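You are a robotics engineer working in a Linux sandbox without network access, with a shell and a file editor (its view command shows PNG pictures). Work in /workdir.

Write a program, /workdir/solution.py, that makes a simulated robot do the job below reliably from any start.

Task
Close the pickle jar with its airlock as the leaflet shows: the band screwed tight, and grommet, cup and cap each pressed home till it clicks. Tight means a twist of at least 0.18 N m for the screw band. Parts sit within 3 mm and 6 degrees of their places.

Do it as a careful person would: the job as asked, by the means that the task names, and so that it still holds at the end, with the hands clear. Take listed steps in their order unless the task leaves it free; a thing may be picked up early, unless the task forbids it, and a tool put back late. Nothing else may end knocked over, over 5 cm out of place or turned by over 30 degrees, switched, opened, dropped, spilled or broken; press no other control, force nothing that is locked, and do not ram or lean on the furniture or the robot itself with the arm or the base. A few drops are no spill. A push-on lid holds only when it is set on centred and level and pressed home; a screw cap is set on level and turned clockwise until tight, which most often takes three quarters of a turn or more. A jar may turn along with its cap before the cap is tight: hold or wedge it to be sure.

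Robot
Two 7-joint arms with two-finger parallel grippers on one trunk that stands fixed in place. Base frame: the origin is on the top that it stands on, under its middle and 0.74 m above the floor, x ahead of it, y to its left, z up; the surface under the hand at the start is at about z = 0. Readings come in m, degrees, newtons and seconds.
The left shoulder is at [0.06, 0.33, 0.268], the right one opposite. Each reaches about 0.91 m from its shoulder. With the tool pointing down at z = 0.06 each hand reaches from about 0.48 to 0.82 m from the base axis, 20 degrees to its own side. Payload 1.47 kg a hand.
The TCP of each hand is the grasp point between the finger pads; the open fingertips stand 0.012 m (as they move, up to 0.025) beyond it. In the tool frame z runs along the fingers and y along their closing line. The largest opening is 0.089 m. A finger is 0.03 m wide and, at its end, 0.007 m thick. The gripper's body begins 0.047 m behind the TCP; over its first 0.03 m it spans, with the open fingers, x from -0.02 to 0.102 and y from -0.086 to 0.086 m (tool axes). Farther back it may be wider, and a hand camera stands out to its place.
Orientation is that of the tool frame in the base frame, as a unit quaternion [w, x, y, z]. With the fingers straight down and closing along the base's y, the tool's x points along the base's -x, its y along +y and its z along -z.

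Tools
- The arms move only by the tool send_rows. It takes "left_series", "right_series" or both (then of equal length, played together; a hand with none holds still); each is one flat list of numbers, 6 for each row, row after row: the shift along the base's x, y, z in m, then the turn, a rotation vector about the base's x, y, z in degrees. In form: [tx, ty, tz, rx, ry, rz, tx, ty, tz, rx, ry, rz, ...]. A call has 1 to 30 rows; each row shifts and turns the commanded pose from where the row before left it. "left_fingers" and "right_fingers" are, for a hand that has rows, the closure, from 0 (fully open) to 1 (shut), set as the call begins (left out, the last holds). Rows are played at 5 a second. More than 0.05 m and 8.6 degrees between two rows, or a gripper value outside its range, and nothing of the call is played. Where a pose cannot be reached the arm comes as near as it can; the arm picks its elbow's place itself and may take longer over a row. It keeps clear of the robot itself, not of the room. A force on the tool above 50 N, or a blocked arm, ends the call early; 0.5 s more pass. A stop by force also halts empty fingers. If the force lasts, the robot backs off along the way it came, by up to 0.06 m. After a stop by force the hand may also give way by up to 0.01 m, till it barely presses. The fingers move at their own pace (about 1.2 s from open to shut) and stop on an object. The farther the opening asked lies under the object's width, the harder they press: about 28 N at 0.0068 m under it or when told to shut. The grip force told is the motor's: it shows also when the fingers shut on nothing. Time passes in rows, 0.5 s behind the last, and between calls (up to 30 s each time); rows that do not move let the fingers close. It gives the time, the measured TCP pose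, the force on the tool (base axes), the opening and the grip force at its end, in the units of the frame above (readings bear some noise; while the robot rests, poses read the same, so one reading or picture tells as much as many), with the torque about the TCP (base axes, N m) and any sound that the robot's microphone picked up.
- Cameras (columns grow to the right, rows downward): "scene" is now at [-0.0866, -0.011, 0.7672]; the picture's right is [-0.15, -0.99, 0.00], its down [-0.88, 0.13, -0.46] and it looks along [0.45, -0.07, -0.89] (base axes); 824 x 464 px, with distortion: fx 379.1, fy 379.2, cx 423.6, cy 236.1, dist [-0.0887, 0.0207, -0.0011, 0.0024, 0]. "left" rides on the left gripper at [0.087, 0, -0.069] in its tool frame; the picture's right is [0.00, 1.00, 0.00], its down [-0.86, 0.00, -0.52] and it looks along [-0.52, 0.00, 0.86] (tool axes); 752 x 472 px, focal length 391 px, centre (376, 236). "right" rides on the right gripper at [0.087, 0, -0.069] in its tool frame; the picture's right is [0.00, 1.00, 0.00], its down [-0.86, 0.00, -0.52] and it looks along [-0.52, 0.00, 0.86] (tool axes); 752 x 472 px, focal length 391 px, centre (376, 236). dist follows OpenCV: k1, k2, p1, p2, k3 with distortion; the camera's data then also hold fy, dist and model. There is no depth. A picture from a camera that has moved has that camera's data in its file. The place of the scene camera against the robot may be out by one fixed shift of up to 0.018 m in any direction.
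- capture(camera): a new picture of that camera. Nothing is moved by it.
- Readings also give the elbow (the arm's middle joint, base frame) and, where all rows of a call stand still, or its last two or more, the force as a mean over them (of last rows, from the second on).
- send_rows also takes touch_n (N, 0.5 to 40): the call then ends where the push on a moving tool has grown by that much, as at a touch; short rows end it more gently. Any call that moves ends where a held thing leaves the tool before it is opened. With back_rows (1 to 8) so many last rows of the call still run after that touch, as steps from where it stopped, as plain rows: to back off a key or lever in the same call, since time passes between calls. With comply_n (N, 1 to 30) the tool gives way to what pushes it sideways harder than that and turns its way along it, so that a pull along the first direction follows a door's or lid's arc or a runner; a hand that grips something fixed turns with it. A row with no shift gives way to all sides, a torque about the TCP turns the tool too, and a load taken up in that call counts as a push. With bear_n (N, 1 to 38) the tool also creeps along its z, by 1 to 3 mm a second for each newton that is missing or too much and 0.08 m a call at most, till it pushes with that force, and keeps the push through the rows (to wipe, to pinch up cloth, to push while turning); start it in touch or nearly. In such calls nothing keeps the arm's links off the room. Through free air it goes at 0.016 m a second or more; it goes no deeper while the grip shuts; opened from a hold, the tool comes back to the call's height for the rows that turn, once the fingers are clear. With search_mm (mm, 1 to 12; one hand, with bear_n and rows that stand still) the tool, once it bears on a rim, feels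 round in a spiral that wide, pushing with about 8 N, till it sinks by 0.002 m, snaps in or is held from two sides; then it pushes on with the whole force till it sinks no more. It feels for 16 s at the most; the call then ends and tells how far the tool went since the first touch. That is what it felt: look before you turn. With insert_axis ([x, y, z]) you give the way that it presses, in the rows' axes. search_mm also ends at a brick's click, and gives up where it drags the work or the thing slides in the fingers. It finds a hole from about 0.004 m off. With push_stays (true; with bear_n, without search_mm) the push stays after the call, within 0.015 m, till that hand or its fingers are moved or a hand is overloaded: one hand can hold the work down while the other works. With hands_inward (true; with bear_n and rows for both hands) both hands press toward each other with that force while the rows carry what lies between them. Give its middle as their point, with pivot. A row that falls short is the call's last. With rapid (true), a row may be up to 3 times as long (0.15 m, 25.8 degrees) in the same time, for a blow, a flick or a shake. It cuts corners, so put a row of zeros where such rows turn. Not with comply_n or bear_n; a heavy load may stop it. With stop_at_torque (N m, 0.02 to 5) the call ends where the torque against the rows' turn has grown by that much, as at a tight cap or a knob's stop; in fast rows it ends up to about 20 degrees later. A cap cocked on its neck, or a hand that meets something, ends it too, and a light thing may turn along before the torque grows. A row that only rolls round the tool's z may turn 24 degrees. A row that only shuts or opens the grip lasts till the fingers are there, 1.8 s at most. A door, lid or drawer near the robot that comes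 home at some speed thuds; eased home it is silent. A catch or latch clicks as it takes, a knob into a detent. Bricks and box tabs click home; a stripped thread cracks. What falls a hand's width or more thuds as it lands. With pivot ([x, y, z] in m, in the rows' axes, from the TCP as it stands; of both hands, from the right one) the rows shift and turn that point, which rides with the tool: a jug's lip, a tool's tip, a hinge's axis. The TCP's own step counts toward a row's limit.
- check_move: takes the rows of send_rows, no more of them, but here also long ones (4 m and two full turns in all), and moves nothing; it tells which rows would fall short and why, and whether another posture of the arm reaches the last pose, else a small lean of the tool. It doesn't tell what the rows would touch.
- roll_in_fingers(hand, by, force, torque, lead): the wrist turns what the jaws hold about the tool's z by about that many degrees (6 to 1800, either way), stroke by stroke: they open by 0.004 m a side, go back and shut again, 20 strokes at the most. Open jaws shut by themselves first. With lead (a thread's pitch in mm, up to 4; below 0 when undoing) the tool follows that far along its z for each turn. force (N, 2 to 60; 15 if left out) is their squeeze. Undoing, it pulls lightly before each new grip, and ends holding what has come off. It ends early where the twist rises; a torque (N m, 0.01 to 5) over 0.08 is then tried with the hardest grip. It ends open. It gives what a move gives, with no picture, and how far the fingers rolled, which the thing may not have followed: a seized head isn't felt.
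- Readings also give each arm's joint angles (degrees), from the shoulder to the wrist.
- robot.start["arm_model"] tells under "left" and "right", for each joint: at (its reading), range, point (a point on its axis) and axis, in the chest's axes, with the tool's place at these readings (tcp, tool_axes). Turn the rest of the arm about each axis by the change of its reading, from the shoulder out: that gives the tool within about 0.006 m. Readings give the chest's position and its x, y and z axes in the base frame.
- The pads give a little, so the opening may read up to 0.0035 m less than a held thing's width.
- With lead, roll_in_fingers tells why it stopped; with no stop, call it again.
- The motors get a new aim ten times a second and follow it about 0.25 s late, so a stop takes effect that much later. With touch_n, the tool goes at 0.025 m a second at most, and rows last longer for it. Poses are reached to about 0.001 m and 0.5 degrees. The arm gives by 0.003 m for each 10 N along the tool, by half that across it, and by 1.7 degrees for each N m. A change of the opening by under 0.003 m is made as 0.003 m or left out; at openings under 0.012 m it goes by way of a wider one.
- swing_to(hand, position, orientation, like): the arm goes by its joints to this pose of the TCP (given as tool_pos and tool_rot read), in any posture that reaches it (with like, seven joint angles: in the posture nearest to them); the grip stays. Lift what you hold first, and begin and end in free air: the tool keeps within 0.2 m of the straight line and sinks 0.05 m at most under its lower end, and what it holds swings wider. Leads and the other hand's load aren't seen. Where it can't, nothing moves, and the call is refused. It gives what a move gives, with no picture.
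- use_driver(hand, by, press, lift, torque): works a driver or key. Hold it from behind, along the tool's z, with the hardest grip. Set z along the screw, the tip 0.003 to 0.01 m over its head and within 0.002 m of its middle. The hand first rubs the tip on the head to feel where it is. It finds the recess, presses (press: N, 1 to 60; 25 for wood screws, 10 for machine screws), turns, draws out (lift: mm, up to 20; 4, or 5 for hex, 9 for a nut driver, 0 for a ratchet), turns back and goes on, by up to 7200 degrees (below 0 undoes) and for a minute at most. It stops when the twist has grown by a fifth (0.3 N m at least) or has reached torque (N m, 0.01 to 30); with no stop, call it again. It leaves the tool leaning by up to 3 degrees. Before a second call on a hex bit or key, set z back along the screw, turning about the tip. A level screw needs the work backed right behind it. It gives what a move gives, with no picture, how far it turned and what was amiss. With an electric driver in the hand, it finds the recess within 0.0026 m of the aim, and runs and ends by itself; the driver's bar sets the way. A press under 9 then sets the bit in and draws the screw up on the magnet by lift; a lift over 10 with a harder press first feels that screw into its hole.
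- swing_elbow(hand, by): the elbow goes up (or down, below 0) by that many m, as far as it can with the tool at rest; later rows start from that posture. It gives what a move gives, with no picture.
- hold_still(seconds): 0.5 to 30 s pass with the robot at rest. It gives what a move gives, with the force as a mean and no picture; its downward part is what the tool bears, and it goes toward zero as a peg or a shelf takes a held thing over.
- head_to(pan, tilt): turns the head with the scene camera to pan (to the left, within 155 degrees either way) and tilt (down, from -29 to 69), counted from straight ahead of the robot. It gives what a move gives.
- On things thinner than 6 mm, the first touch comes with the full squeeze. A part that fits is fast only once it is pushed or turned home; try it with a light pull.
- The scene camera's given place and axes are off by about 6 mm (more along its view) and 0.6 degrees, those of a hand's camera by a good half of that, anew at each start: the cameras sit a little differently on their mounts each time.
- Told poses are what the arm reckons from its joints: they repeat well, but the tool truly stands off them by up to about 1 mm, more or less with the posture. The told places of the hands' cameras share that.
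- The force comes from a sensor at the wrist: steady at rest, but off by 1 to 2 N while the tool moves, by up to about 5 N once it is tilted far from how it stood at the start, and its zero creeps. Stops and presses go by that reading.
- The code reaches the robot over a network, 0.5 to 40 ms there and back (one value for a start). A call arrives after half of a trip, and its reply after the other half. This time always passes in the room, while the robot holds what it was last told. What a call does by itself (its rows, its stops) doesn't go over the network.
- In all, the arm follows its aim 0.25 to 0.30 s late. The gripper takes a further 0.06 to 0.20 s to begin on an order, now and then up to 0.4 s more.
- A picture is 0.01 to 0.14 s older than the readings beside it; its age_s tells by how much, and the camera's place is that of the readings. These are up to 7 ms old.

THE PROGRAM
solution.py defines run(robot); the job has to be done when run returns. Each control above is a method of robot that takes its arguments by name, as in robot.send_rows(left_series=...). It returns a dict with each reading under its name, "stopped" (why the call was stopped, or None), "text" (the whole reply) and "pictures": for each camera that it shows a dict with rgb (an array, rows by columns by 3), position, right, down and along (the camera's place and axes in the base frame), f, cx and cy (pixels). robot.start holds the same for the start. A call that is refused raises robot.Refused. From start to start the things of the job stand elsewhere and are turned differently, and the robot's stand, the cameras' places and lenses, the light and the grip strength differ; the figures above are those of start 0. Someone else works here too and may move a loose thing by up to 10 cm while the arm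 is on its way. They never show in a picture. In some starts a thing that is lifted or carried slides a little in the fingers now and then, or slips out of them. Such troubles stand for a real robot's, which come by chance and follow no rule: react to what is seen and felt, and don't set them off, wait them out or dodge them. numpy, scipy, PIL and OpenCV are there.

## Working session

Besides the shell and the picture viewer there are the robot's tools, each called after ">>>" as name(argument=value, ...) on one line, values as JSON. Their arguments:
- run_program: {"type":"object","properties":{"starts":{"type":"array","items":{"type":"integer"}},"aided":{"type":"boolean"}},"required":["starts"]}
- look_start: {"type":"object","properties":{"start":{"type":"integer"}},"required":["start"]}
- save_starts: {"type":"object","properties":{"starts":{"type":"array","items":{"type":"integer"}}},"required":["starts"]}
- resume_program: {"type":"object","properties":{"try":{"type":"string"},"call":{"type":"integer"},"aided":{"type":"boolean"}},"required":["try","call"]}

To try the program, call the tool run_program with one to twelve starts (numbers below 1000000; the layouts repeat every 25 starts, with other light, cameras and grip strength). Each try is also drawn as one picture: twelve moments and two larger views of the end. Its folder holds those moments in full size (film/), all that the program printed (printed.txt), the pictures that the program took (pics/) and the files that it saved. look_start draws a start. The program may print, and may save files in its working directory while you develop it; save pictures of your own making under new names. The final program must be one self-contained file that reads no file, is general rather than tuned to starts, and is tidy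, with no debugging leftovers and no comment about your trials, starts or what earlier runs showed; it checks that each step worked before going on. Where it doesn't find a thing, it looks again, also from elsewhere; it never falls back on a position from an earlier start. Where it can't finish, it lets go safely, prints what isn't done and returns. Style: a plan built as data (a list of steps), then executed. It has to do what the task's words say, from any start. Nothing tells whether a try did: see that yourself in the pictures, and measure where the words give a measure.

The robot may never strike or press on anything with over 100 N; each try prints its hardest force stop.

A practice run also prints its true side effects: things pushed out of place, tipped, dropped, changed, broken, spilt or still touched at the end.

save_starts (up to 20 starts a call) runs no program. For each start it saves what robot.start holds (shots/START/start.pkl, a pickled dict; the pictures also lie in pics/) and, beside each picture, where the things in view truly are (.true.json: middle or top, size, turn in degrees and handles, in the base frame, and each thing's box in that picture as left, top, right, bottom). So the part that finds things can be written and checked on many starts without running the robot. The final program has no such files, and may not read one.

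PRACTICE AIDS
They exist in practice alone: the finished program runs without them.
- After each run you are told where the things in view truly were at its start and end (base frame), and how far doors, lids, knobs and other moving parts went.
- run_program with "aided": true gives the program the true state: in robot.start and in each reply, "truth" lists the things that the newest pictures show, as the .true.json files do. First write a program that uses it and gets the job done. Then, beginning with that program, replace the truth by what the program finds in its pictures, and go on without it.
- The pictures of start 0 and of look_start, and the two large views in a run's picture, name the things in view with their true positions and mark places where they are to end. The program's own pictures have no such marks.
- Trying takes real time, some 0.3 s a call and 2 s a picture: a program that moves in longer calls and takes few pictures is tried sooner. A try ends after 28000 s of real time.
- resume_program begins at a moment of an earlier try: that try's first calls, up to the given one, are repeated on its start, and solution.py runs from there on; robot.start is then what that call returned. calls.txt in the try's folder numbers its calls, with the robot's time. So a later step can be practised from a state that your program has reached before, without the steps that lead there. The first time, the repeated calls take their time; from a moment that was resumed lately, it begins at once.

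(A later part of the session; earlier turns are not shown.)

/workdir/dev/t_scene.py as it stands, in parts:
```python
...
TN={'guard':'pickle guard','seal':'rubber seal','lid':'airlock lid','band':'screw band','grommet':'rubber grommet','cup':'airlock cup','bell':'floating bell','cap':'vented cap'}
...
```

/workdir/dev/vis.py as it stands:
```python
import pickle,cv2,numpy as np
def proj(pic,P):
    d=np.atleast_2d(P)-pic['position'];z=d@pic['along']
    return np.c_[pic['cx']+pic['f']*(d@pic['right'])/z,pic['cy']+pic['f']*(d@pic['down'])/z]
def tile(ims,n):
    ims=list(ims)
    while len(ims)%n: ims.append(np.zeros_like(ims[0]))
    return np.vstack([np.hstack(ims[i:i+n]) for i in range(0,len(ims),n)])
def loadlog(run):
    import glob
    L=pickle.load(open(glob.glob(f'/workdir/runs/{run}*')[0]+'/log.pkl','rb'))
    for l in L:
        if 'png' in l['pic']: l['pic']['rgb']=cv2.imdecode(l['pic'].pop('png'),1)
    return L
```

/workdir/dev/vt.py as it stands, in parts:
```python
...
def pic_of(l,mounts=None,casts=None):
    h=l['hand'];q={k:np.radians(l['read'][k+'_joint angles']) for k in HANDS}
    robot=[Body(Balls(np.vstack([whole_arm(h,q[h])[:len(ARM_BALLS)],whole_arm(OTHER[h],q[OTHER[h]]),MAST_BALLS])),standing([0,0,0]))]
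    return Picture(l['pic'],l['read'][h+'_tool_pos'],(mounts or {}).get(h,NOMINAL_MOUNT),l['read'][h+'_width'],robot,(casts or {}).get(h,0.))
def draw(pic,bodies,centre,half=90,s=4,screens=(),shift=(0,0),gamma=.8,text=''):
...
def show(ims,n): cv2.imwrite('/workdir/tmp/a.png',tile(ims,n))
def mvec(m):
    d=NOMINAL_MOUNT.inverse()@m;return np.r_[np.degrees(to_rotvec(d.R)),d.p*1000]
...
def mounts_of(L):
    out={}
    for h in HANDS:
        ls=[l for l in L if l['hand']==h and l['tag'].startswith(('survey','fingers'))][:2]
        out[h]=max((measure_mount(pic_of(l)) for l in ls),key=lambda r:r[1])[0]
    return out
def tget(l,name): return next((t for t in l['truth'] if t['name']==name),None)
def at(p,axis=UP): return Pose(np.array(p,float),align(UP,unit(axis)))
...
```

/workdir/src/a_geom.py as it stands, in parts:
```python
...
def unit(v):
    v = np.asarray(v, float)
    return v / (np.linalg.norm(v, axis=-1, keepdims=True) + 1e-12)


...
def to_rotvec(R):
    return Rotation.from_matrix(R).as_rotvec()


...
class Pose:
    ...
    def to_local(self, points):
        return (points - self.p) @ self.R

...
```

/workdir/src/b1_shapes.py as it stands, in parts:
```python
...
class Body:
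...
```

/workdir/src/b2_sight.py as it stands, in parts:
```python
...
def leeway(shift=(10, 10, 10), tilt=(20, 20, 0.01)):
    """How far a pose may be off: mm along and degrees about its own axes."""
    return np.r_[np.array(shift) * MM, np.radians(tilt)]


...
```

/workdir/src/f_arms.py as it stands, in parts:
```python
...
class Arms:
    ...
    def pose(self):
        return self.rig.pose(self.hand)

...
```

>>> run_program(starts=[0,1,3,4], aided=true)

```text
start 0: the program ran to its end; ended at 537 s after 333 calls; force stops 5, the hardest at 51 N; side effects: none; picture: runs/032_start0/film.png
truly, at the start (base frame, m): pickle jar middle [0.244, -0.091, 0.07], turned -93.0 degrees; pickle guard middle [0.195, 0.051, 0.021], turned -165.0 degrees; rubber seal middle [0.224, 0.114, 0.014], turned -84.0 degrees; airlock lid middle [0.216, 0.193, 0.019], turned -84.0 degrees; screw band middle [0.208, 0.275, 0.019], turned -84.0 degrees; rubber grommet middle [0.175, -0.224, 0.019], turned -173.0 degrees; airlock cup middle [0.263, -0.328, 0.019], turned -28.0 degrees; vented cap middle [0.264, -0.434, 0.007], turned 2.0 degrees; airlock leaflet middle [0.494, -0.074, 0.133], turned -104.0 degrees; lid board middle [0.22, 0.153, 0.005], turned -84.0 degrees; airlock board middle [0.182, -0.355, 0.012], turned -90.0 degrees
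truly, at the end (base frame, m): pickle jar middle [0.244, -0.094, 0.07], turned -96.0 degrees; pickle guard middle [0.245, -0.094, 0.127], turned 171.0 degrees; airlock lid middle [0.245, -0.095, 0.148], turned -121.0 degrees; floating bell middle [0.182, -0.39, 0.026], turned -90.0 degrees; screw band middle [0.244, -0.094, 0.139], turned 61.0 degrees; rubber grommet middle [0.245, -0.095, 0.158], turned -171.0 degrees; airlock cup middle [0.263, -0.328, 0.019], turned -28.0 degrees; vented cap middle [0.264, -0.434, 0.007], turned 2.0 degrees
[185] The band is tight at 0.46 N m.
[242] Setback while trying to press the grommet home: the left hand fell short: None
[260] Setback while trying to press the grommet home: the grommet did not click
[276] Setback while trying to press the grommet home: the grommet did not click
[310] Setback while trying to press the grommet home: the grommet did not click
[328] Setback while trying to press the grommet home: the grommet did not click
[333] Not done: press the grommet home; set the cup on; press the cup home; set the bell on; set the cap on; press the cap home; look the airlock over

start 1: the program ran to its end; ended at 569 s after 355 calls; force stops 5, the hardest at 54 N; side effects: none; picture: runs/032_start1/film.png
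truly, at the start (base frame, m): pickle jar middle [0.169, 0.104, 0.07], turned 92.0 degrees; pickle guard middle [0.2, 0.262, 0.021], turned 148.0 degrees; rubber seal middle [0.212, 0.354, 0.014], turned -93.0 degrees; airlock lid middle [0.216, 0.434, 0.019], turned -93.0 degrees; floating bell middle [0.182, -0.19, 0.026], turned -90.0 degrees; screw band middle [0.22, 0.516, 0.019], turned -93.0 degrees; rubber grommet middle [0.212, -0.037, 0.019], turned 170.0 degrees; airlock cup middle [0.291, -0.064, 0.019], turned 170.0 degrees; vented cap middle [0.195, -0.32, 0.015], turned 122.0 degrees; airlock leaflet middle [0.515, 0.138, 0.133], turned -78.0 degrees; airlock board middle [0.182, -0.155, 0.012], turned -90.0 degrees; lid board middle [0.214, 0.394, 0.005], turned -93.0 degrees
truly, at the end (base frame, m): pickle jar middle [0.17, 0.103, 0.07], turned 92.0 degrees; pickle guard middle [0.17, 0.103, 0.127], turned -147.0 degrees; airlock lid middle [0.17, 0.102, 0.148], turned 83.0 degrees; floating bell middle [0.182, -0.19, 0.026], turned -90.0 degrees; screw band middle [0.17, 0.103, 0.139], turned -46.0 degrees; rubber grommet middle [0.17, 0.102, 0.158], turned 160.0 degrees; airlock cup middle [0.291, -0.064, 0.019], turned 170.0 degrees; vented cap middle [0.195, -0.32, 0.015], turned 122.0 degrees
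truly, parts that move: vacuum jar lid turns from 0 (shut) to 100 (open) degrees: 0 at the start, 0 to 0 on the way, 0 at the end
[212] The band is tight at 0.38 N m.
[259] Setback while trying to press the grommet home: the left hand fell short: None
[278] Setback while trying to press the grommet home: the grommet did not click
[295] Setback while trying to press the grommet home: the grommet did not click
[330] Setback while trying to press the grommet home: the grommet did not click
[348] Setback while trying to press the grommet home: the grommet did not click
[352] Not done: press the grommet home; set the cup on; press the cup home; set the bell on; set the cap on; press the cap home; look the airlock over

start 3: the program ran to its end; ended at 561 s after 337 calls; force stops 5, the hardest at 52 N; side effects: none; picture: runs/032_start3/film.png
truly, at the start (base frame, m): pickle jar middle [0.325, -0.195, 0.07], turned 156.0 degrees; pickle guard middle [0.206, -0.102, 0.021], turned 8.0 degrees; rubber seal middle [0.232, 0.015, 0.014], turned -90.0 degrees; airlock lid middle [0.232, 0.095, 0.019], turned -90.0 degrees; floating bell middle [0.242, -0.481, 0.026], turned -90.0 degrees; screw band middle [0.232, 0.177, 0.019], turned -90.0 degrees; rubber grommet middle [0.297, -0.427, 0.009], turned -37.0 degrees; airlock cup middle [0.272, -0.353, 0.029], turned 40.0 degrees; vented cap middle [0.248, -0.609, 0.015], turned -99.0 degrees; lid board middle [0.232, 0.055, 0.005], turned -90.0 degrees; airlock leaflet middle [0.539, -0.274, 0.133], turned -96.0 degrees
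truly, at the end (base frame, m): pickle jar middle [0.327, -0.194, 0.07], turned 156.0 degrees; airlock lid middle [0.328, -0.194, 0.148], turned -130.0 degrees; floating bell middle [0.242, -0.481, 0.026], turned -90.0 degrees; screw band middle [0.327, -0.194, 0.139], turned 45.0 degrees; rubber grommet middle [0.328, -0.194, 0.158], turned 1.0 degrees; airlock cup middle [0.272, -0.353, 0.029], turned 40.0 degrees; vented cap middle [0.248, -0.609, 0.015], turned -99.0 degrees
[73] Setback while trying to set the seal on: the seal can't go on the jar as it is held
[202] The band is tight at 0.51 N m.
[245] Setback while trying to press the grommet home: the right hand fell short: None
[262] Setback while trying to press the grommet home: the grommet did not click
[315] Setback while trying to press the grommet home: the grommet did not click
[333] Setback while trying to press the grommet home: the grommet did not click
[337] Not done: press the grommet home; set the cup on; press the cup home; set the bell on; set the cap on; press the cap home; look the airlock over

start 4: the program ran to its end; ended at 525 s after 323 calls; force stops 5, the hardest at 52 N; side effects: none; picture: runs/032_start4/film.png
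truly, at the start (base frame, m): pickle jar middle [0.272, -0.146, 0.07], turned 172.0 degrees; pickle guard middle [0.193, -0.02, 0.019], turned 72.0 degrees; rubber seal middle [0.278, 0.016, 0.014], turned 94.0 degrees; airlock lid middle [0.247, 0.16, 0.019], turned -93.0 degrees; floating bell middle [0.232, -0.44, 0.026], turned -90.0 degrees; screw band middle [0.251, 0.242, 0.019], turned -93.0 degrees; rubber grommet middle [0.342, -0.321, 0.009], turned 173.0 degrees; airlock cup middle [0.311, -0.407, 0.019], turned -122.0 degrees; vented cap middle [0.3, -0.557, 0.007], turned 113.0 degrees; airlock leaflet middle [0.547, -0.079, 0.133], turned -89.0 degrees; lid board middle [0.245, 0.12, 0.005], turned -93.0 degrees
truly, at the end (base frame, m): pickle jar middle [0.274, -0.145, 0.07], turned 172.0 degrees; airlock lid middle [0.275, -0.145, 0.148], turned -131.0 degrees; floating bell middle [0.232, -0.44, 0.026], turned -90.0 degrees; screw band middle [0.274, -0.145, 0.139], turned 58.0 degrees; rubber grommet middle [0.275, -0.145, 0.158], turned -151.0 degrees; airlock cup middle [0.311, -0.407, 0.019], turned -122.0 degrees; vented cap middle [0.3, -0.557, 0.007], turned 113.0 degrees
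[187] The band is tight at 0.50 N m.
[235] Setback while trying to press the grommet home: the right hand fell short: None
[253] Setback while trying to press the grommet home: the grommet did not click
[270] Setback while trying to press the grommet home: the grommet did not click
[303] Setback while trying to press the grommet home: the grommet did not click
[319] Setback while trying to press the grommet home: the grommet did not click
[323] Not done: press the grommet home; set the cup on; press the cup home; set the bell on; set the cap on; press the cap home; look the airlock over
```

```bash
cd /workdir; sed -n '/== mount grommet/,$p' runs/032_start0/log.txt | head -42 | cut -c1-200; echo; sed -n '/== mount grommet/,$p' runs/032_start4/log.txt | head -24 | cut -c1-200; grep -h "resid\|refused\|swing\|TRAVEL" runs/032*/log.txt | cut -c1-150 | head -30
```

```text
[185|315] == mount grommet cpu 29
[190|320] LOCATE grommet [ 175.2 -224.1   18.3] err [ 0.2 -0.1 -0.7] tilt 0/0
[190|320]  picks 24 1s left cost 1.4 lean 0 at [ 0.   0.  24.8] w 0.023 open 0.041 q [ 77.  23.   2. 101.  -1.  55. -11.]
[204|349]    resid [-0.2  0.6 -0.8] [ 74.  27.   4. 104.  -2.  50. -10.]
[205|349]  hover err [ 0.5  0.2 -0.6] tilt 0/0 sup 0.82 n 101
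[207|356]    resid [-0.1  0.1 -1. ] [ 74.  32.   4. 105.  -3.  43. -10.]
[207|356]  felt, left 1.0
[210|359]  hold True err [ 1.   0.9 -0.5] tilt 0/0 in tool [-0.1 -0.1 24.6] sup 0.56 n 112 slid 0.58
[211|360]    resid [-0.5  0.7 -0.5] [ 73.  21.   6. 100.  -2.  59. -10.]
[217|366]  see lid True err [ 0.7  0.2 -0.1] tilt 0/0 off [-0.1  0.1 -0.1] sup 0.78 n 364 tower sup 0.69 n 963
[219|367]  hold True err [ 0.7  0.8 -0.7] tilt 0/0 in tool [-0.1 -0.1 24.6] sup 0.55 n 116 slid 0.55
[221|369]    rows {'touch_n': 3.5} p [243.9 -91.7 188. ] F [0.1, 0.0, 0.1] Mz 0.01 w 0.0227   11 (left hand): the force on the tool changed by as much as was asked
[222|372]    rows {'touch_n': 3.5} p [243.8 -91.6 187.9] F [0.2, -0.2, 0.1] Mz 0.01 w 0.0227  w 3 (left hand): the force on the tool changed by as much as was asked
[222|373]  felt, left 6.8
[223|373]    rows {'bear_n': 8, 'search_mm': 3} p [241.2 -89.6 183.6] F [5.1, -4.1, -1.7] Mz 0.01 w 0.0227   row 5 (left hand): it sank and bears again, or is held from two sides
[226|384]    resid [-1.7  0.5  0.4] [ 74.  -3.  -6. 123.  -1.  58. -25.]
[227|386]    resid [-1.8  0.3  0.5] [ 74. -17.  -4. 137.  -2.  59. -22.]
[229|388]    resid [-1.9  0.9  0.9] [ 69.  -8. -10. 129.  -2.  58. -33.]
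[230|388]  see grommet True err [0.3 0.4 0.3] tilt 1/0 off [-0.1  0.1  0.3] sup 0.82 n 300 tower sup 0.62 n 941
[230|388] == press grommet cpu 34
[236|393]  see grommet True err [0.1 0.3 0.2] tilt 1/0 off [-0.1  0.1  0.2] sup 0.83 n 296 tower sup 0.62 n 919
[238|395]    rows {'touch_n': 3.5} p [243.5 -91.9 192.2] F [0.3, 0.0, 0.8] Mz 0.01 w 0.0   15 (left hand): the force on the tool changed by as much as was asked
[239|398]    rows {'touch_n': 3.5} p [243.4 -92.1 192.2] F [0.2, -0.2, 0.8] Mz 0.0 w 0.0  w 4 (left hand): the force on the tool changed by as much as was asked
[239|400]  felt, left 5.4
[240|400]    rows {'bear_n': 12} p [243.9 -92.3 192. ] F [-1.5, 2.7, 11.2] Mz 0.0 w 0.0  
[241|402]    rows {'bear_n': 20} p [243.8 -91.9 191. ] F [-2.0, 8.5, 19.2] Mz -0.01 w 0.0 snap 
[242|406] Setback while trying to press the grommet home: the left hand fell short: None
[243|406] == press grommet cpu 35
[245|409]    resid [-0.6  0.7 -0.3] [ 94. -17. -23. 135.  -8.  61. -19.]
[248|410]  see grommet True err [ 0.6  0.2 -0.3] tilt 1/0 off [-0.1  0.2 -1.3] sup 0.79 n 232 tower sup 0.63 n 910
[250|412]    rows {'touch_n': 3.5} p [243.8 -91.8 191. ] F [-0.1, -0.2, 0.4] Mz 0.0 w 0.0   15 (left hand): the force on the tool changed by as much as was asked
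[251|416]    rows {'touch_n': 3.5} p [243.8 -91.7 191. ] F [0.0, -0.3, 0.5] Mz 0.01 w 0.0  w 4 (left hand): the force on the tool changed by as much as was asked
[251|417]  felt, left 5.7
[252|417]    rows {'bear_n': 12} p [243.9 -91.9 191. ] F [-2.4, 5.4, 11.9] Mz 0.01 w 0.0  
[253|419]    rows {'bear_n': 20} p [244. -92. 191.] F [-4.0, 9.3, 19.7] Mz 0.0 w 0.0  
[254|421]    rows {'bear_n': 29} p [244.1 -92.1 191. ] F [-6.0, 14.0, 29.1] Mz -0.01 w 0.0  
[255|423]    rows {'bear_n': 38} p [244.1 -92.2 191. ] F [-6.4, 15.8, 37.5] Mz -0.02 w 0.0  
[259|428]    rows {} p [244.3 -92.6 191.2] F [0.1, -0.6, -0.3] Mz 0.0 w 0.0  e tool passed its limit at 50 N (the readings are from after the stop)
[260|431] Setback while trying to press the grommet home: the grommet did not click
[260|431] == press grommet cpu 36
[265|434]  see grommet True err [ 1.   0.4 -0.2] tilt 1/0 off [-0.  -0.  -1.2] sup 0.79 n 240 tower sup 0.59 n 915
[267|436]    rows {'touch_n': 3.5} p [243.7 -92.9 191.2] F [-0.3, -0.1, 0.3] Mz 0.02 w 0.0   14 (left hand): the force on the tool changed by as much as was asked

[187|330] == mount grommet cpu 30
[195|339] LOCATE grommet [ 342.2 -321.     8.4] err [ 0.2  0.  -0.6] tilt 0/0
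[195|339]  picks 48 1s right cost 0.4 lean 0 at [ 0.   0.  24.8] w 0.023 open 0.041 q [  6. -35.  -4. 158.  -3.  57. -41.]
[199|347]  hover err [-0.  -0.  -0.6] tilt 0/0 sup 0.87 n 106
[201|353]  felt, left 0.7
[204|357]  hold True err [-0.5 -0.1 -0.7] tilt 0/0 in tool [-0.4 -0.  24.6] sup 0.52 n 125 slid 0.53
[205|359]    resid [-0.6  0.8  0.2] [  6. -38.  -4. 152.  -3.  65. -41.]
[210|364]  see lid True err [-0.1 -0.2 -0.1] tilt 1/0 off [ 0.1 -0.1 -0. ] sup 0.77 n 392 tower sup 0.65 n 994
[212|365]  hold True err [ 0.3 -0.5  0.1] tilt 0/0 in tool [-0.6  0.  24.7] sup 0.58 n 128 slid 0.61
[214|367]    rows {'touch_n': 3.5} p [ 273.1 -145.   188.1] F [-0.4, 0.0, 0.1] Mz 0.0 w 0.0228   9 (right hand): the force on the tool changed by as much as was asked
[215|369]    rows {'touch_n': 3.5} p [ 273.1 -145.   188.1] F [-0.1, 0.3, 0.1] Mz -0.01 w 0.0228   3 (right hand): the force on the tool changed by as much as was asked
[215|370]  felt, left 6.9
[216|370]    rows {'bear_n': 8, 'search_mm': 3} p [ 272.7 -146.   183.3] F [-0.1, 0.2, 1.1] Mz 0.0 w 0.0228  row 5 (right hand): it sank and bears again, or is held from two sides
[223|378]  see grommet True err [-0.2  0.1 -0. ] tilt 1/0 off [ 0.1 -0.1  0. ] sup 0.80 n 329 tower sup 0.63 n 961
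[223|378] == press grommet cpu 34
[229|384]  see grommet True err [-0.2 -0.1 -0.3] tilt 0/0 off [ 0.1 -0.1 -0.3] sup 0.81 n 318 tower sup 0.66 n 955
[231|386]    rows {'touch_n': 3.5} p [ 273.3 -145.8  191.8] F [0.2, 0.5, 1.0] Mz 0.0 w 0.0  15 (right hand): the force on the tool changed by as much as was asked
[232|389]    rows {'touch_n': 3.5} p [ 273.3 -145.7  191.8] F [0.4, 0.5, 0.6] Mz 0.0 w 0.0   3 (right hand): the force on the tool changed by as much as was asked
[232|391]  felt, left 5.6
[233|391]    rows {'bear_n': 12} p [ 273.5 -145.6  191.5] F [-4.3, -3.8, 11.5] Mz 0.0 w 0.0  
[234|393]    rows {'bear_n': 20} p [ 273.6 -145.9  190.7] F [-7.4, -6.0, 18.2] Mz 0.0 w 0.0 snap 
[235|397] Setback while trying to press the grommet home: the right hand fell short: None
[236|397] == press grommet cpu 35
[241|401]  see grommet True err [ 0.  -0.1 -0.3] tilt 0/0 off [ 0.3 -0.2 -1.2] sup 0.74 n 248 tower sup 0.59 n 933
[34|70]    resid [ 0.4 -0.1 -1. ] [  48.    9.   22.  142.   -7.   30. -149.]
[77|131]    resid [-0.  -0.2  1.7] [ 53. -30.  -1. 155.  -0.  54. -64.]
[80|136]    resid [-1.   0.6 -0.1] [ 48. -27.  -8. 149.  -4.  57. -74.]
[112|181]    resid [-0.6 -0.5  0.8] [ 50. -33.   3. 151.   1.  61.  24.]
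[127|202]    resid [-0.1  1.   0.7] [ 66.  40.  13.  87. -10.  54.  67.]
[137|221]    resid [-0.2  1.   0.1] [ 58. -29.   8. 149.   4.  60.  66.]
[162|265]    resid [ 0.3  0.1 -1.3] [ 47. -29.   5. 156.   3.  53.  -7.]
[166|281]    resid [ 0.5  0.  -2.2] [ 47. -28.   6. 156.   4.  52.  -7.]
[170|296]    resid [ 0.4  0.5 -1. ] [ 46. -28.   6. 156.   4.  52.  -7.]
[204|349]    resid [-0.2  0.6 -0.8] [ 74.  27.   4. 104.  -2.  50. -10.]
[207|356]    resid [-0.1  0.1 -1. ] [ 74.  32.   4. 105.  -3.  43. -10.]
[211|360]    resid [-0.5  0.7 -0.5] [ 73.  21.   6. 100.  -2.  59. -10.]
[226|384]    resid [-1.7  0.5  0.4] [ 74.  -3.  -6. 123.  -1.  58. -25.]
[227|386]    resid [-1.8  0.3  0.5] [ 74. -17.  -4. 137.  -2.  59. -22.]
[229|388]    resid [-1.9  0.9  0.9] [ 69.  -8. -10. 129.  -2.  58. -33.]
[245|409]    resid [-0.6  0.7 -0.3] [ 94. -17. -23. 135.  -8.  61. -19.]
[40|81]    resid [-0.5  0.8 -0.4] [ 64.  21.  11.  98.   9.  51. 129.]
[46|88]    resid [ 0.  -0.9  0.8] [ 55.   2.  14. 120.  15.  64.  60.]
[86|150]    refused swing_to it found no way there; nothing moved
[86|150]    refused swing_to it found no way there; nothing moved
[98|165]    resid [-0.3  0.5  1.9] [ 66. -43.  -1. 163.  -1.  59. -83.]
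[122|199]    refused swing_to it found no way there; nothing moved
[165|258]    resid [-0.   0.9  0.5] [ 61. -34.  -9. 152.  -6.  62. -91.]
[178|284]    resid [0.4 1.  0. ] [ 64. -35.  -6. 153.  -3.  62. -88.]
[186|294]    resid [-0.9 -0.2 -0.4] [ 64. -44.   1. 160.   1.  64.   5.]
[192|315]    resid [-0.1 -0.1  1.5] [ 63. -42.   1. 164.   1.  58.   6.]
[209|360]    resid [-0.6  1.  -0.2] [ 68. -52.   7. 162.   6.  70.  11.]
[237|402]    resid [-0.9 -0.8  0.5] [ 62. -45.   2. 158.   2.  68.  65.]
[244|413]    resid [ 0.2  0.9 -0.5] [ 64. -38.   8. 152.   6.  65.  70.]
[246|414]    resid [ 0.5  0.8 -1.2] [ 66. -64.   7. 164.   6.  80.  70.]
```

```bash
cd /workdir; sed -n '/== mount seal/,/== mount lid/p' runs/032_start3/log.txt | cut -c1-200; grep -h "hold True" runs/032*/log.txt | awk '{$1="";print}' | cut -c1-120 | head -40; sed -n '/== screw/,/== mount grommet/p' runs/032_start0/log.txt | cut -c1-200
```

```text
[55|104] == mount seal cpu 16
[59|108] LOCATE seal [232.   15.3  13.8] err [-0.   0.3 -0.2] tilt 0/0
[59|108]  picks 47 1s right cost 1.2 lean 0 at [ 0.   0.  24.1] w 0.048 open 0.066 q [ 61. -12.   3. 139.   1.  53. -12.]
[63|118]  hover err [ 0.   0.4 -0.2] tilt 0/0 sup 0.75 n 227
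[65|124]    resid [-0.2  0.6 -0.9] [ 58.   6.   5. 146.  -1.  27. -11.]
[65|124]  felt, left 1.2
[68|129]  hold True err [-0.7  0.1  0.6] tilt 0/0 in tool [-0.9 -0.1 23.1] sup 0.43 n 238 slid 0.48
[69|130]    resid [-1.  -0.2 -0.1] [ 61. -13.   2. 138.   1.  56. -12.]
[71|139]  felt, left 0.9
[73|142]    resid [-0.9 -0.2 -0.3] [ 43.   1.   3. 124.  -0.  56. -14.]
[73|142] Setback while trying to set the seal on: the seal can't go on the jar as it is held
[73|142] == mount seal cpu 19
[77|148] LOCATE seal [379.    0.2   3.7] err [-0.   0.2 -0.3] tilt 0/0
[77|148]  picks 48 1s right cost 1.2 lean 0 at [ 0.   0.  24.1] w 0.048 open 0.066 q [ 44.   2.   2. 125.  -0.  52.  16.]
[81|156]  hover err [ 0.  -0.3 -0.1] tilt 0/0 sup 0.70 n 265
[83|163]  felt, left 0.1
[86|167]  hold True err [0.3 0.1 0.1] tilt 0/0 in tool [-0.1 -0.1 23.9] sup 0.39 n 238 slid 0.40
[92|174]  see None True err [-0.2  0.2 57.6] tilt 0/0 off [-0.   0.  -0.7] sup 0.73 n 602 tower sup 0.60 n 862
[94|176]  hold True err [ 0.4  1.  -0.3] tilt 0/0 in tool [-0.  -0.2 23.7] sup 0.44 n 242 slid 0.45
[96|178]    rows {'touch_n': 3.5} p [ 324.4 -194.7  165.5] F [-0.9, 0.1, 1.2] Mz 0.0 w 0.0224  10 (right hand): the force on the tool changed by as much as was asked
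[97|180]    rows {'touch_n': 3.5} p [ 325.3 -194.3  165.3] F [-0.2, 0.1, 0.8] Mz 0.0 w 0.0224   3 (right hand): the force on the tool changed by as much as was asked
[98|182]    rows {'touch_n': 3.5} p [ 324.6 -195.   165.5] F [-0.6, -0.2, 1.4] Mz 0.0 w 0.0224   3 (right hand): the force on the tool changed by as much as was asked
[99|183]    rows {'touch_n': 3.5} p [ 324.8 -194.6  165.5] F [-0.7, -0.3, 1.9] Mz 0.01 w 0.0224   3 (right hand): the force on the tool changed by as much as was asked
[99|184]  felt, left 2.1
[104|190]    resid [ 0.6 -0.8 -0.2] [ 30. -41.  10. 158.   8.  62.  28.]
[105|190]  see seal True err [-0.4  0.6 -0.1] tilt 0/0 off [ 0.  -0.  -0.1] sup 0.64 n 615 tower sup 0.58 n 1071
[105|190] == mount lid cpu 23
 hold True err [ 0.7 0.3 -0.6] tilt 0/0 in tool [-0.4 -0. 24.7] sup 0.53 n 181 slid 0.57
 hold True err [ 0.8 0.4 -0.5] tilt 0/0 in tool [-0.8 0.1 25. ] sup 0.55 n 180 slid 0.57
 hold True err [-0.2 -0.1 0.2] tilt 0/0 in tool [-0.6 0. 23.5] sup 0.48 n 251 slid 0.50
 hold True err [-0.5 -0.4 0. ] tilt 0/0 in tool [-0.6 -0.1 23.5] sup 0.53 n 247 slid 0.52
 hold True err [-0.3 -0.3 -0.4] tilt 0/0 in tool [-0.5 -0. 24.3] sup 0.55 n 221 slid 0.55
 hold True err [-0.8 0.1 -0.5] tilt 0/0 in tool [-0.6 -0.1 24.7] sup 0.49 n 224 slid 0.55
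 hold True err [0.1 0.2 0.7] tilt 1/0 in tool [ 0.2 -0.1 18.1] sup 0.56 n 393 slid 0.57
 hold True err [-0.5 0.8 -0.4] tilt 0/1 in tool [-0. -0.1 18.4] sup 0.58 n 394 slid 0.57
 hold True err [ 1. 0.9 -0.5] tilt 0/0 in tool [-0.1 -0.1 24.6] sup 0.56 n 112 slid 0.58
 hold True err [ 0.7 0.8 -0.7] tilt 0/0 in tool [-0.1 -0.1 24.6] sup 0.55 n 116 slid 0.55
 hold True err [-0.6 1.8 -0.4] tilt 0/0 in tool [ 5.9 -0.1 24.7] sup 0.58 n 186 slid 0.59
 hold True err [-2.1 -0.2 -0.1] tilt 0/0 in tool [ 5.7 -0.1 25.2] sup 0.60 n 184 slid 0.60
 hold True err [ 0. -0.5 -0.4] tilt 0/1 in tool [-0.6 -0.1 24.4] sup 0.46 n 270 slid 0.49
 hold True err [-0.1 -0.1 0.2] tilt 0/1 in tool [-0.6 -0. 24.5] sup 0.60 n 269 slid 0.61
 hold True err [ 0.7 0. -0.7] tilt 0/0 in tool [ 0.4 -0.1 25.1] sup 0.53 n 244 slid 0.55
 hold True err [-0.5 0.6 0.1] tilt 0/0 in tool [ 0.2 -0.1 25. ] sup 0.51 n 240 slid 0.55
 hold True err [-0.9 0.3 0.1] tilt 0/0 in tool [-0.4 0. 17.9] sup 0.59 n 405 slid 0.59
 hold True err [ 0.7 1. -1.2] tilt 0/0 in tool [-0.9 0. 18.4] sup 0.54 n 401 slid 0.60
 hold True err [-0.4 0.2 -0.4] tilt 0/0 in tool [-1. -0. 24.9] sup 0.45 n 130 slid 0.45
 hold True err [-0.3 0.4 -0.5] tilt 0/0 in tool [-1. -0. 24.9] sup 0.48 n 126 slid 0.48
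 hold True err [-1.1 -0.1 -0. ] tilt 0/0 in tool [-0.3 -0. 24.3] sup 0.45 n 172 slid 0.47
 hold True err [-1.7 0.3 -1. ] tilt 0/0 in tool [-0.7 -0.1 24.9] sup 0.48 n 171 slid 0.52
 hold True err [-0.7 0.1 0.6] tilt 0/0 in tool [-0.9 -0.1 23.1] sup 0.43 n 238 slid 0.48
 hold True err [0.3 0.1 0.1] tilt 0/0 in tool [-0.1 -0.1 23.9] sup 0.39 n 238 slid 0.40
 hold True err [ 0.4 1. -0.3] tilt 0/0 in tool [-0. -0.2 23.7] sup 0.44 n 242 slid 0.45
 hold True err [-1.1 -0.5 0.1] tilt 0/0 in tool [-0.6 -0. 24.7] sup 0.47 n 217 slid 0.48
 hold True err [-0.6 0.2 -1. ] tilt 0/0 in tool [-0.5 0. 25.1] sup 0.44 n 222 slid 0.48
 hold True err [ 0.4 -0.1 0.4] tilt 1/0 in tool [ 0.4 -0. 17.6] sup 0.52 n 386 slid 0.53
 hold True err [-0.3 0.5 0. ] tilt 0/1 in tool [ 0.3 -0. 17.5] sup 0.57 n 384 slid 0.57
 hold True err [ 0.8 -0.1 -0. ] tilt 0/0 in tool [-5.9 -0. 24.1] sup 0.50 n 111 slid 0.50
 hold True err [-0.5 -0. 0.2] tilt 0/0 in tool [-6. -0. 24.1] sup 0.43 n 115 slid 0.43
 hold True err [-1.3 0.9 -0.6] tilt 31/32 in tool [ 5.9 -0. 23. ] sup 0.59 n 188 slid 0.61
 hold True err [-0.8 2. 0. ] tilt 0/0 in tool [ 5.8 0. 23.7] sup 0.51 n 186 slid 0.54
 hold True err [ 0.3 -0.1 -0.3] tilt 0/1 in tool [-0.4 -0.1 24.3] sup 0.51 n 250 slid 0.51
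 hold True err [-0.1 0.2 0.4] tilt 0/0 in tool [-0.4 -0.2 24.4] sup 0.52 n 258 slid 0.53
 hold True err [-0.7 -0.1 -0.1] tilt 0/0 in tool [-1.3 -0.1 25.1] sup 0.60 n 225 slid 0.63
 hold True err [-0. 0.1 -0.1] tilt 0/0 in tool [-1.2 0. 25.1] sup 0.55 n 220 slid 0.59
 hold True err [-0.4 0.9 0.6] tilt 0/0 in tool [-0. -0. 18.] sup 0.60 n 393 slid 0.61
 hold True err [0.4 0.5 0.4] tilt 0/1 in tool [-0.1 -0. 18. ] sup 0.61 n 391 slid 0.62
 hold True err [-0.5 -0.1 -0.7] tilt 0/0 in tool [-0.4 -0. 24.6] sup 0.52 n 125 slid 0.53
[149|234] == screw band cpu 26
[155|242]  see band True err [-0.2 -0.  -0.6] tilt 1/0 off [-0.   0.  -0.6] sup 0.68 n 684 tower sup 0.60 n 1094
[157|249]  felt, left 0.7
[162|265]    resid [ 0.3  0.1 -1.3] [ 47. -29.   5. 156.   3.  53.  -7.]
[166|281]    resid [ 0.5  0.  -2.2] [ 47. -28.   6. 156.   4.  52.  -7.]
[170|296]    resid [ 0.4  0.5 -1. ] [ 46. -28.   6. 156.   4.  52.  -7.]
[172|298]    rows {'stop_at_torque': 0.12} p [243.8 -91.3 154.2] F [-1.9, -0.8, 1.0] Mz -0.09 w 0.054  stopped in row 10 (right hand): the torque grew by the amount asked
[179|310]  twist 0.46
[185|315]  see band True err [0.  0.4 0. ] tilt 1/0 off [ 0.1 -0.1 -0.4] sup 0.77 n 524 tower sup 0.68 n 988
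[185|315] The band is tight at 0.46 N m.
[185|315] == mount grommet cpu 29
```

```bash
cd /workdir; for s in 1 4; do sed -n '/== mount guard/,/== mount seal/p' runs/032_start$s/log.txt | cut -c1-200; done; grep -c search_mm runs/032*/log.txt; cd dev; cat > t5.py <<'E'
from vt import *
np.set_printoptions(precision=1,suppress=True,linewidth=150)
run=sys.argv[1];name=sys.argv[2];L=loadlog(run);M=mounts_of([dict(l,tag='survey') for l in L if 'survey' in l['tag']])
from t_scene import TN
part=next(p for p in PARTS if p.name==name);ims=[]
for l in L:
    if l['tag'].endswith('measure_hold') and ':'+name in l['tag']:
        p=pic_of(l,M);t=tget(l,TN[name]);print(l['call'],p.tool.to_local(np.array(t['centre']))*1000,t['tilt'])
        ims.append(draw(p,[Body(part.shape,at(t['centre']))],t['centre'],half=75,s=4))
show(ims[:2],2)
E
python3 t5.py 032_start1 guard
```

```text
[26|56] == mount guard cpu 10
[30|60] LOCATE guard [200.9 261.3  20.6] err [ 0.9 -0.7 -0.4] tilt 0/0
[30|60]  picks 46 2s right cost 2.4 lean -15 at [ 0.4  0.  25.2] w 0.012 open 0.030 q [ 64.  22.  11. 100.   9.  48. 128.]
[34|69]  hover err [ 0.1  0.8 -0.5] tilt 0/0 sup 0.63 n 161
[36|76]  felt, left 0.8
[39|79]  hold True err [-0.6  1.8 -0.4] tilt 0/0 in tool [ 5.9 -0.1 24.7] sup 0.58 n 186 slid 0.59
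[40|81]    resid [-0.5  0.8 -0.4] [ 64.  21.  11.  98.   9.  51. 129.]
[45|87]  see None True err [ 0.3  0.6 58.2] tilt 0/0 off [ 0.  -0.  -0.1] sup 0.83 n 734 tower sup 0.83 n 734
[46|88]    resid [ 0.  -0.9  0.8] [ 55.   2.  14. 120.  15.  64.  60.]
[47|88]  hold True err [-2.1 -0.2 -0.1] tilt 0/0 in tool [ 5.7 -0.1 25.2] sup 0.60 n 184 slid 0.60
[49|90]    rows {'touch_n': 3.5} p [169.7 104.4 174.3] F [-0.7, -0.1, 0.7] Mz 0.0 w 0.0119  11 (right hand): the force on the tool changed by as much as was asked
[50|92]    rows {'touch_n': 3.5} p [169.8 104.4 174.4] F [-0.8, -0.2, 0.7] Mz 0.0 w 0.0119   3 (right hand): the force on the tool changed by as much as was asked
[50|93]  felt, left 11.6
[51|93]    rows {'bear_n': 8, 'search_mm': 3} p [168.3 103.9 161.1] F [-0.6, -0.2, 0.8] Mz 0.01 w 0.0119  row 5 (right hand): it sank and bears again, or is held from two sides
[58|102]  see guard True err [ 0.1  0.3 -0. ] tilt 1/0 off [-0.1 -0.3 -0. ] sup 0.57 n 265 tower sup 0.65 n 802
[58|102] == mount seal cpu 14
[23|49] == mount guard cpu 10
[30|62] LOCATE guard [192.3 -19.6  18.3] err [-0.7  0.4 -0.7] tilt 31/32
[30|62]  picks 11 1s right cost 2.5 lean -15 at [ 0.4  0.  25.2] w 0.012 open 0.030 q [ 81. -25.  -3. 152. -22.  53.  94.]
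[34|71]  hover err [-1.2  0.6 -1.4] tilt 31/32 sup 0.61 n 183
[35|72]    resid [ 0.9 -0.7  0.1] [ 77. -11.  -2. 158. -30.  33. 103.]
[36|78]    resid [ 0.8 -0.4 -0.5] [ 74.  -2.  -1. 158. -38.  25. 111.]
[36|78]  felt, left 1.0
[39|81]  hold True err [-1.3  0.9 -0.6] tilt 31/32 in tool [ 5.9 -0.  23. ] sup 0.59 n 188 slid 0.61
[40|83]    resid [-0.3 -1.   0.1] [ 81. -28.  -2. 149. -20.  58.  92.]
[46|90]  see None True err [ 0.5 -0.2 58.2] tilt 0/0 off [-0.  0. -0.] sup 0.80 n 706 tower sup 0.80 n 706
[47|92]    resid [-1.  -0.1  0.2] [ 36. -40.  -5. 159.  14.  59.  92.]
[48|92]  hold True err [-0.8  2.   0. ] tilt 0/0 in tool [ 5.8  0.  23.7] sup 0.51 n 186 slid 0.54
[50|93]    rows {'touch_n': 3.5} p [ 272.5 -146.2  173.1] F [-0.2, 0.3, -0.5] Mz 0.0 w 0.012  10 (right hand): the force on the tool changed by as much as was asked
[51|95]    rows {'touch_n': 3.5} p [ 272.4 -146.3  173.2] F [0.0, 0.3, -0.6] Mz 0.0 w 0.012   4 (right hand): the force on the tool changed by as much as was asked
[51|96]  felt, left 10.8
[52|96]    rows {'bear_n': 8, 'search_mm': 3} p [ 271.6 -144.7  161.5] F [-0.1, -0.2, 0.4] Mz 0.02 w 0.012  row 5 (right hand): it sank and bears again, or is held from two sides
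[56|104]    resid [ 1.1  0.4 -0.2] [ 41. -47.   4. 164.  21.  59. 101.]
[59|107]  see guard True err [-0.2  0.5 -0.3] tilt 1/0 off [-0.4  0.5 -0.3] sup 0.53 n 305 tower sup 0.46 n 723
[59|107] == mount seal cpu 14
runs/032_start0/log.txt:1
runs/032_start1/log.txt:2
runs/032_start3/log.txt:1
runs/032_start4/log.txt:2
39 [ 7.6  0.3 23.9] 0
47 [ 7.7 -0.4 24.6] 0
```

View /workdir/tmp/a.png

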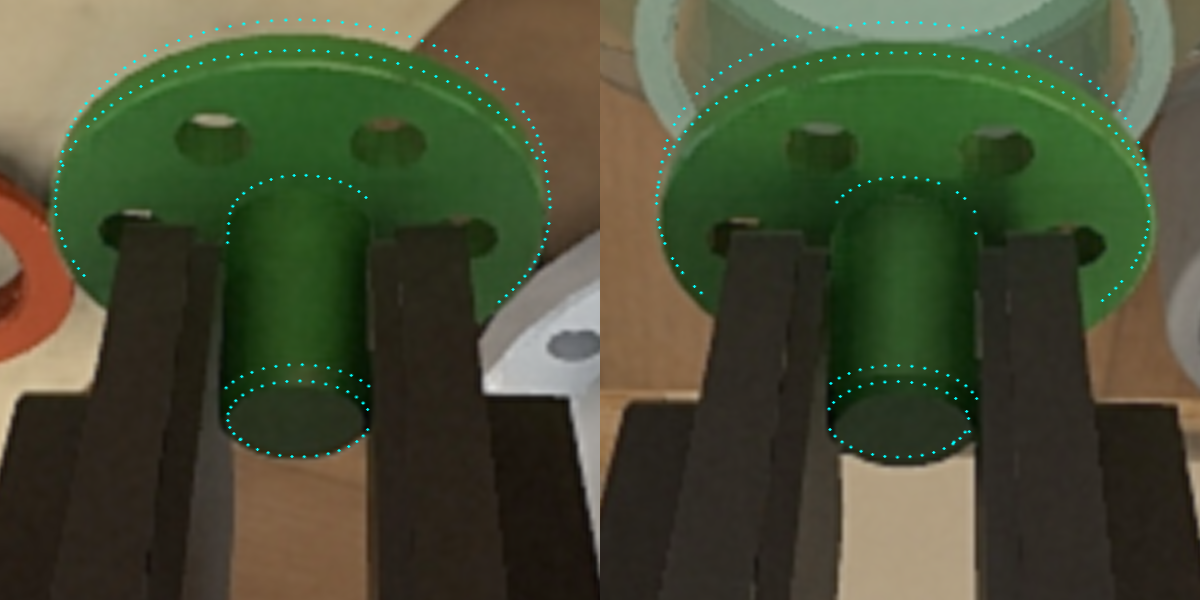

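```bash
cd /workdir/dev; cat > t6.py <<'E'
from vt import *
np.set_printoptions(precision=1,suppress=True,linewidth=150)
from t_scene import TN
for run in sys.argv[2:]:
  L=loadlog(run);M=mounts_of([dict(l,tag='survey') for l in L if 'survey' in l['tag']]);print(run,{h:mvec(M[h]) for h in M})
  for name in sys.argv[1].split(','):
    part=next(p for p in PARTS if p.name==name)
    for l in L:
      if l['tag'].endswith('measure_hold') and 'mount:'+name in l['tag']:
        p=pic_of(l,M);t=tget(l,TN[name])
        if t['tilt']>3: continue
        y=p.tool.R[:,1];R=np.c_[np.cross(y,UP),y,UP];R[:,0]=unit(R[:,0]);R[:,1]=np.cross(UP,R[:,0])
        s=Pose(np.array(t['centre']),R);out=f"  {name} {l['hand'][0]} true {p.tool.to_local(s.p)*1000}"
        for sl in (leeway((3,3,3),(.01,.01,.01)),leeway((3,3,3),(5,5,.01))):
            f=fit(Body(part.shape,s),[p],sl,swell=.25*MM)
            out+=f" | err {(f.pose.p-s.p)@p.tool.R*1000} tilt {np.degrees(to_rotvec(f.pose.R@R.T))@p.tool.R[:,:2]} {f.support:.2f}"
        print(out)
E
OMP_NUM_THREADS=1 python3 t6.py guard,lid,band 032_start0 032_start1 032_start3 032_start4
```

```text
032_start0 {'left': array([ 0.1,  0. ,  0. ,  1.4,  2. , -3.6]), 'right': array([0.1, 0. , 0.4, 1.1, 1.8, 4.6])}
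  guard r true [ 0.3  0.3 24.1] | err [-1.6 -0.3  1.7] tilt [0. 0.] 0.54 | err [-1.4 -0.3  1.3] tilt [ 0.2 -0.6] 0.54
  guard r true [ 0.1  0.1 24.5] | err [-1.4 -0.1  1.1] tilt [-0. -0.] 0.52 | err [-0.6 -0.1  0.1] tilt [ 0.1 -2.5] 0.54
  lid r true [-0.1  0.1 23.9] | err [-0.8 -0.1  0.9] tilt [0. 0.] 0.53 | err [-0.7 -0.1  0.8] tilt [-0.2  0.8] 0.55
  lid r true [ 0.   0.4 24.2] | err [-0.7 -0.4  0.7] tilt [-0. -0.] 0.47 | err [-1.  -0.4  0.8] tilt [ 0.1 -1.9] 0.53
  band r true [ 0.   0.1 18.8] | err [-0.7 -0.1 -0.1] tilt [-0. -0.] 0.53 | err [-0.1 -0.2 -0.5] tilt [-0.5 -0.8] 0.57
  band r true [ 0.5  0.6 18. ] | err [-1.  -0.7  0.9] tilt [-0. -0.] 0.56 | err [-1.3 -0.7  1.2] tilt [-0.1 -0.1] 0.56
032_start1 {'left': array([ 0.2, -0.1,  0.2, -2.9,  0.1, 10.3]), 'right': array([ 0. , -0. , -0.1,  3.4,  1.9,  1.3])}
  guard r true [ 7.6  0.3 23.9] | err [-2.1 -0.4  1.5] tilt [-0. -0.] 0.58 | err [-2.1 -0.5  1.8] tilt [0.6 1.8] 0.61
  guard r true [ 7.7 -0.4 24.6] | err [-2.5  0.2  1.5] tilt [ 0. -0.] 0.59 | err [-2.3  0.2  1. ] tilt [ 0.1 -1.2] 0.61
  lid l true [ 1.1 -0.3 24.4] | err [-1.1  0.2  1.2] tilt [-0. -0.] 0.53 | err [-1.3  0.4  0.7] tilt [-0.9 -2.4] 0.57
  lid l true [ 0.9  0.1 25.1] | err [-0.8 -0.2 -0. ] tilt [ 0. -0.] 0.51 | err [-0.9 -0.2 -0.2] tilt [-0.1 -1.5] 0.56
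  band l true [ 0.5 -0.1 18. ] | err [-1.2  0.2  0.2] tilt [-0.  0.] 0.58 | err [ 0.3  0.1 -1. ] tilt [-0.3 -1. ] 0.60
  band l true [ 0.2 -0.4 17.2] | err [-1.1  0.4  1.2] tilt [-0. -0.] 0.53 | err [0.1 0.3 0.3] tilt [-0.1 -1.3] 0.59
032_start3 {'left': array([-0. ,  0.1, -0. , -1.6, -0.2, -0.7]), 'right': array([ 0.1, -0.1, -0.1,  1.6,  0.7, -0.6])}
  guard r true [ 0.8 -0.1 24.3] | err [-2.   0.1  1.2] tilt [-0.  0.] 0.45 | err [-2.2  0.1  1.7] tilt [-0.5  2.4] 0.46
  guard r true [ 1.  -0.5 23.9] | err [-2.2  0.4  1.7] tilt [0. 0.] 0.50 | err [-1.8  0.4  1.6] tilt [-0.3  5. ] 0.51
  lid r true [ 0.5  0.4 24.8] | err [-1.5 -0.4  0.4] tilt [0. 0.] 0.47 | err [-1.1 -0.6  0. ] tilt [0.6 1.2] 0.49
  lid r true [ 0.1  0.3 24.1] | err [-0.5 -0.3  0.9] tilt [-0. -0.] 0.44 | err [-0.7 -0.1  1.1] tilt [-1.3 -1. ] 0.48
  band r true [ 0. -0. 18.] | err [ 0.6 -0.1 -0.6] tilt [-0. -0.] 0.46 | err [-0. -0. -0.] tilt [-0.1 -0.9] 0.52
  band r true [ 0.9 -0.  17.5] | err [-0.4  0.  -0.2] tilt [ 0. -0.] 0.56 | err [-0.9  0.1  0.2] tilt [0.6 0.1] 0.57
032_start4 {'left': array([ 0.2,  0.1,  0.1, -0.5,  0.3, -1. ]), 'right': array([ 0. , -0. , -0. , -0. , -0.4,  5.5])}
  guard r true [ 7.8  0.  23.2] | err [-2.4 -0.   1.1] tilt [-0. -0.] 0.53 | err [-2.5 -0.   1. ] tilt [-0.2 -1.3] 0.52
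  lid r true [-0.9  0.5 25. ] | err [-0.7 -0.5  0.4] tilt [0. 0.] 0.60 | err [-1.2 -0.6  0.9] tilt [ 0.3 -0.8] 0.58
  lid r true [-1.2  0.1 25. ] | err [ 0.3 -0.1 -0.4] tilt [0. 0.] 0.55 | err [-0.7 -0.2  0.7] tilt [ 0.2 -2.8] 0.60
  band r true [ 0.5  0.7 18.6] | err [-0.  -0.7 -1.2] tilt [-0. -0.] 0.56 | err [-0.5 -0.7 -0.7] tilt [-0.2 -0.6] 0.60
  band r true [-0.1  0.6 18.4] | err [-0.1 -0.7 -0.3] tilt [0. 0.] 0.63 | err [-0.1 -0.6 -0.3] tilt [0.  0.1] 0.62
```

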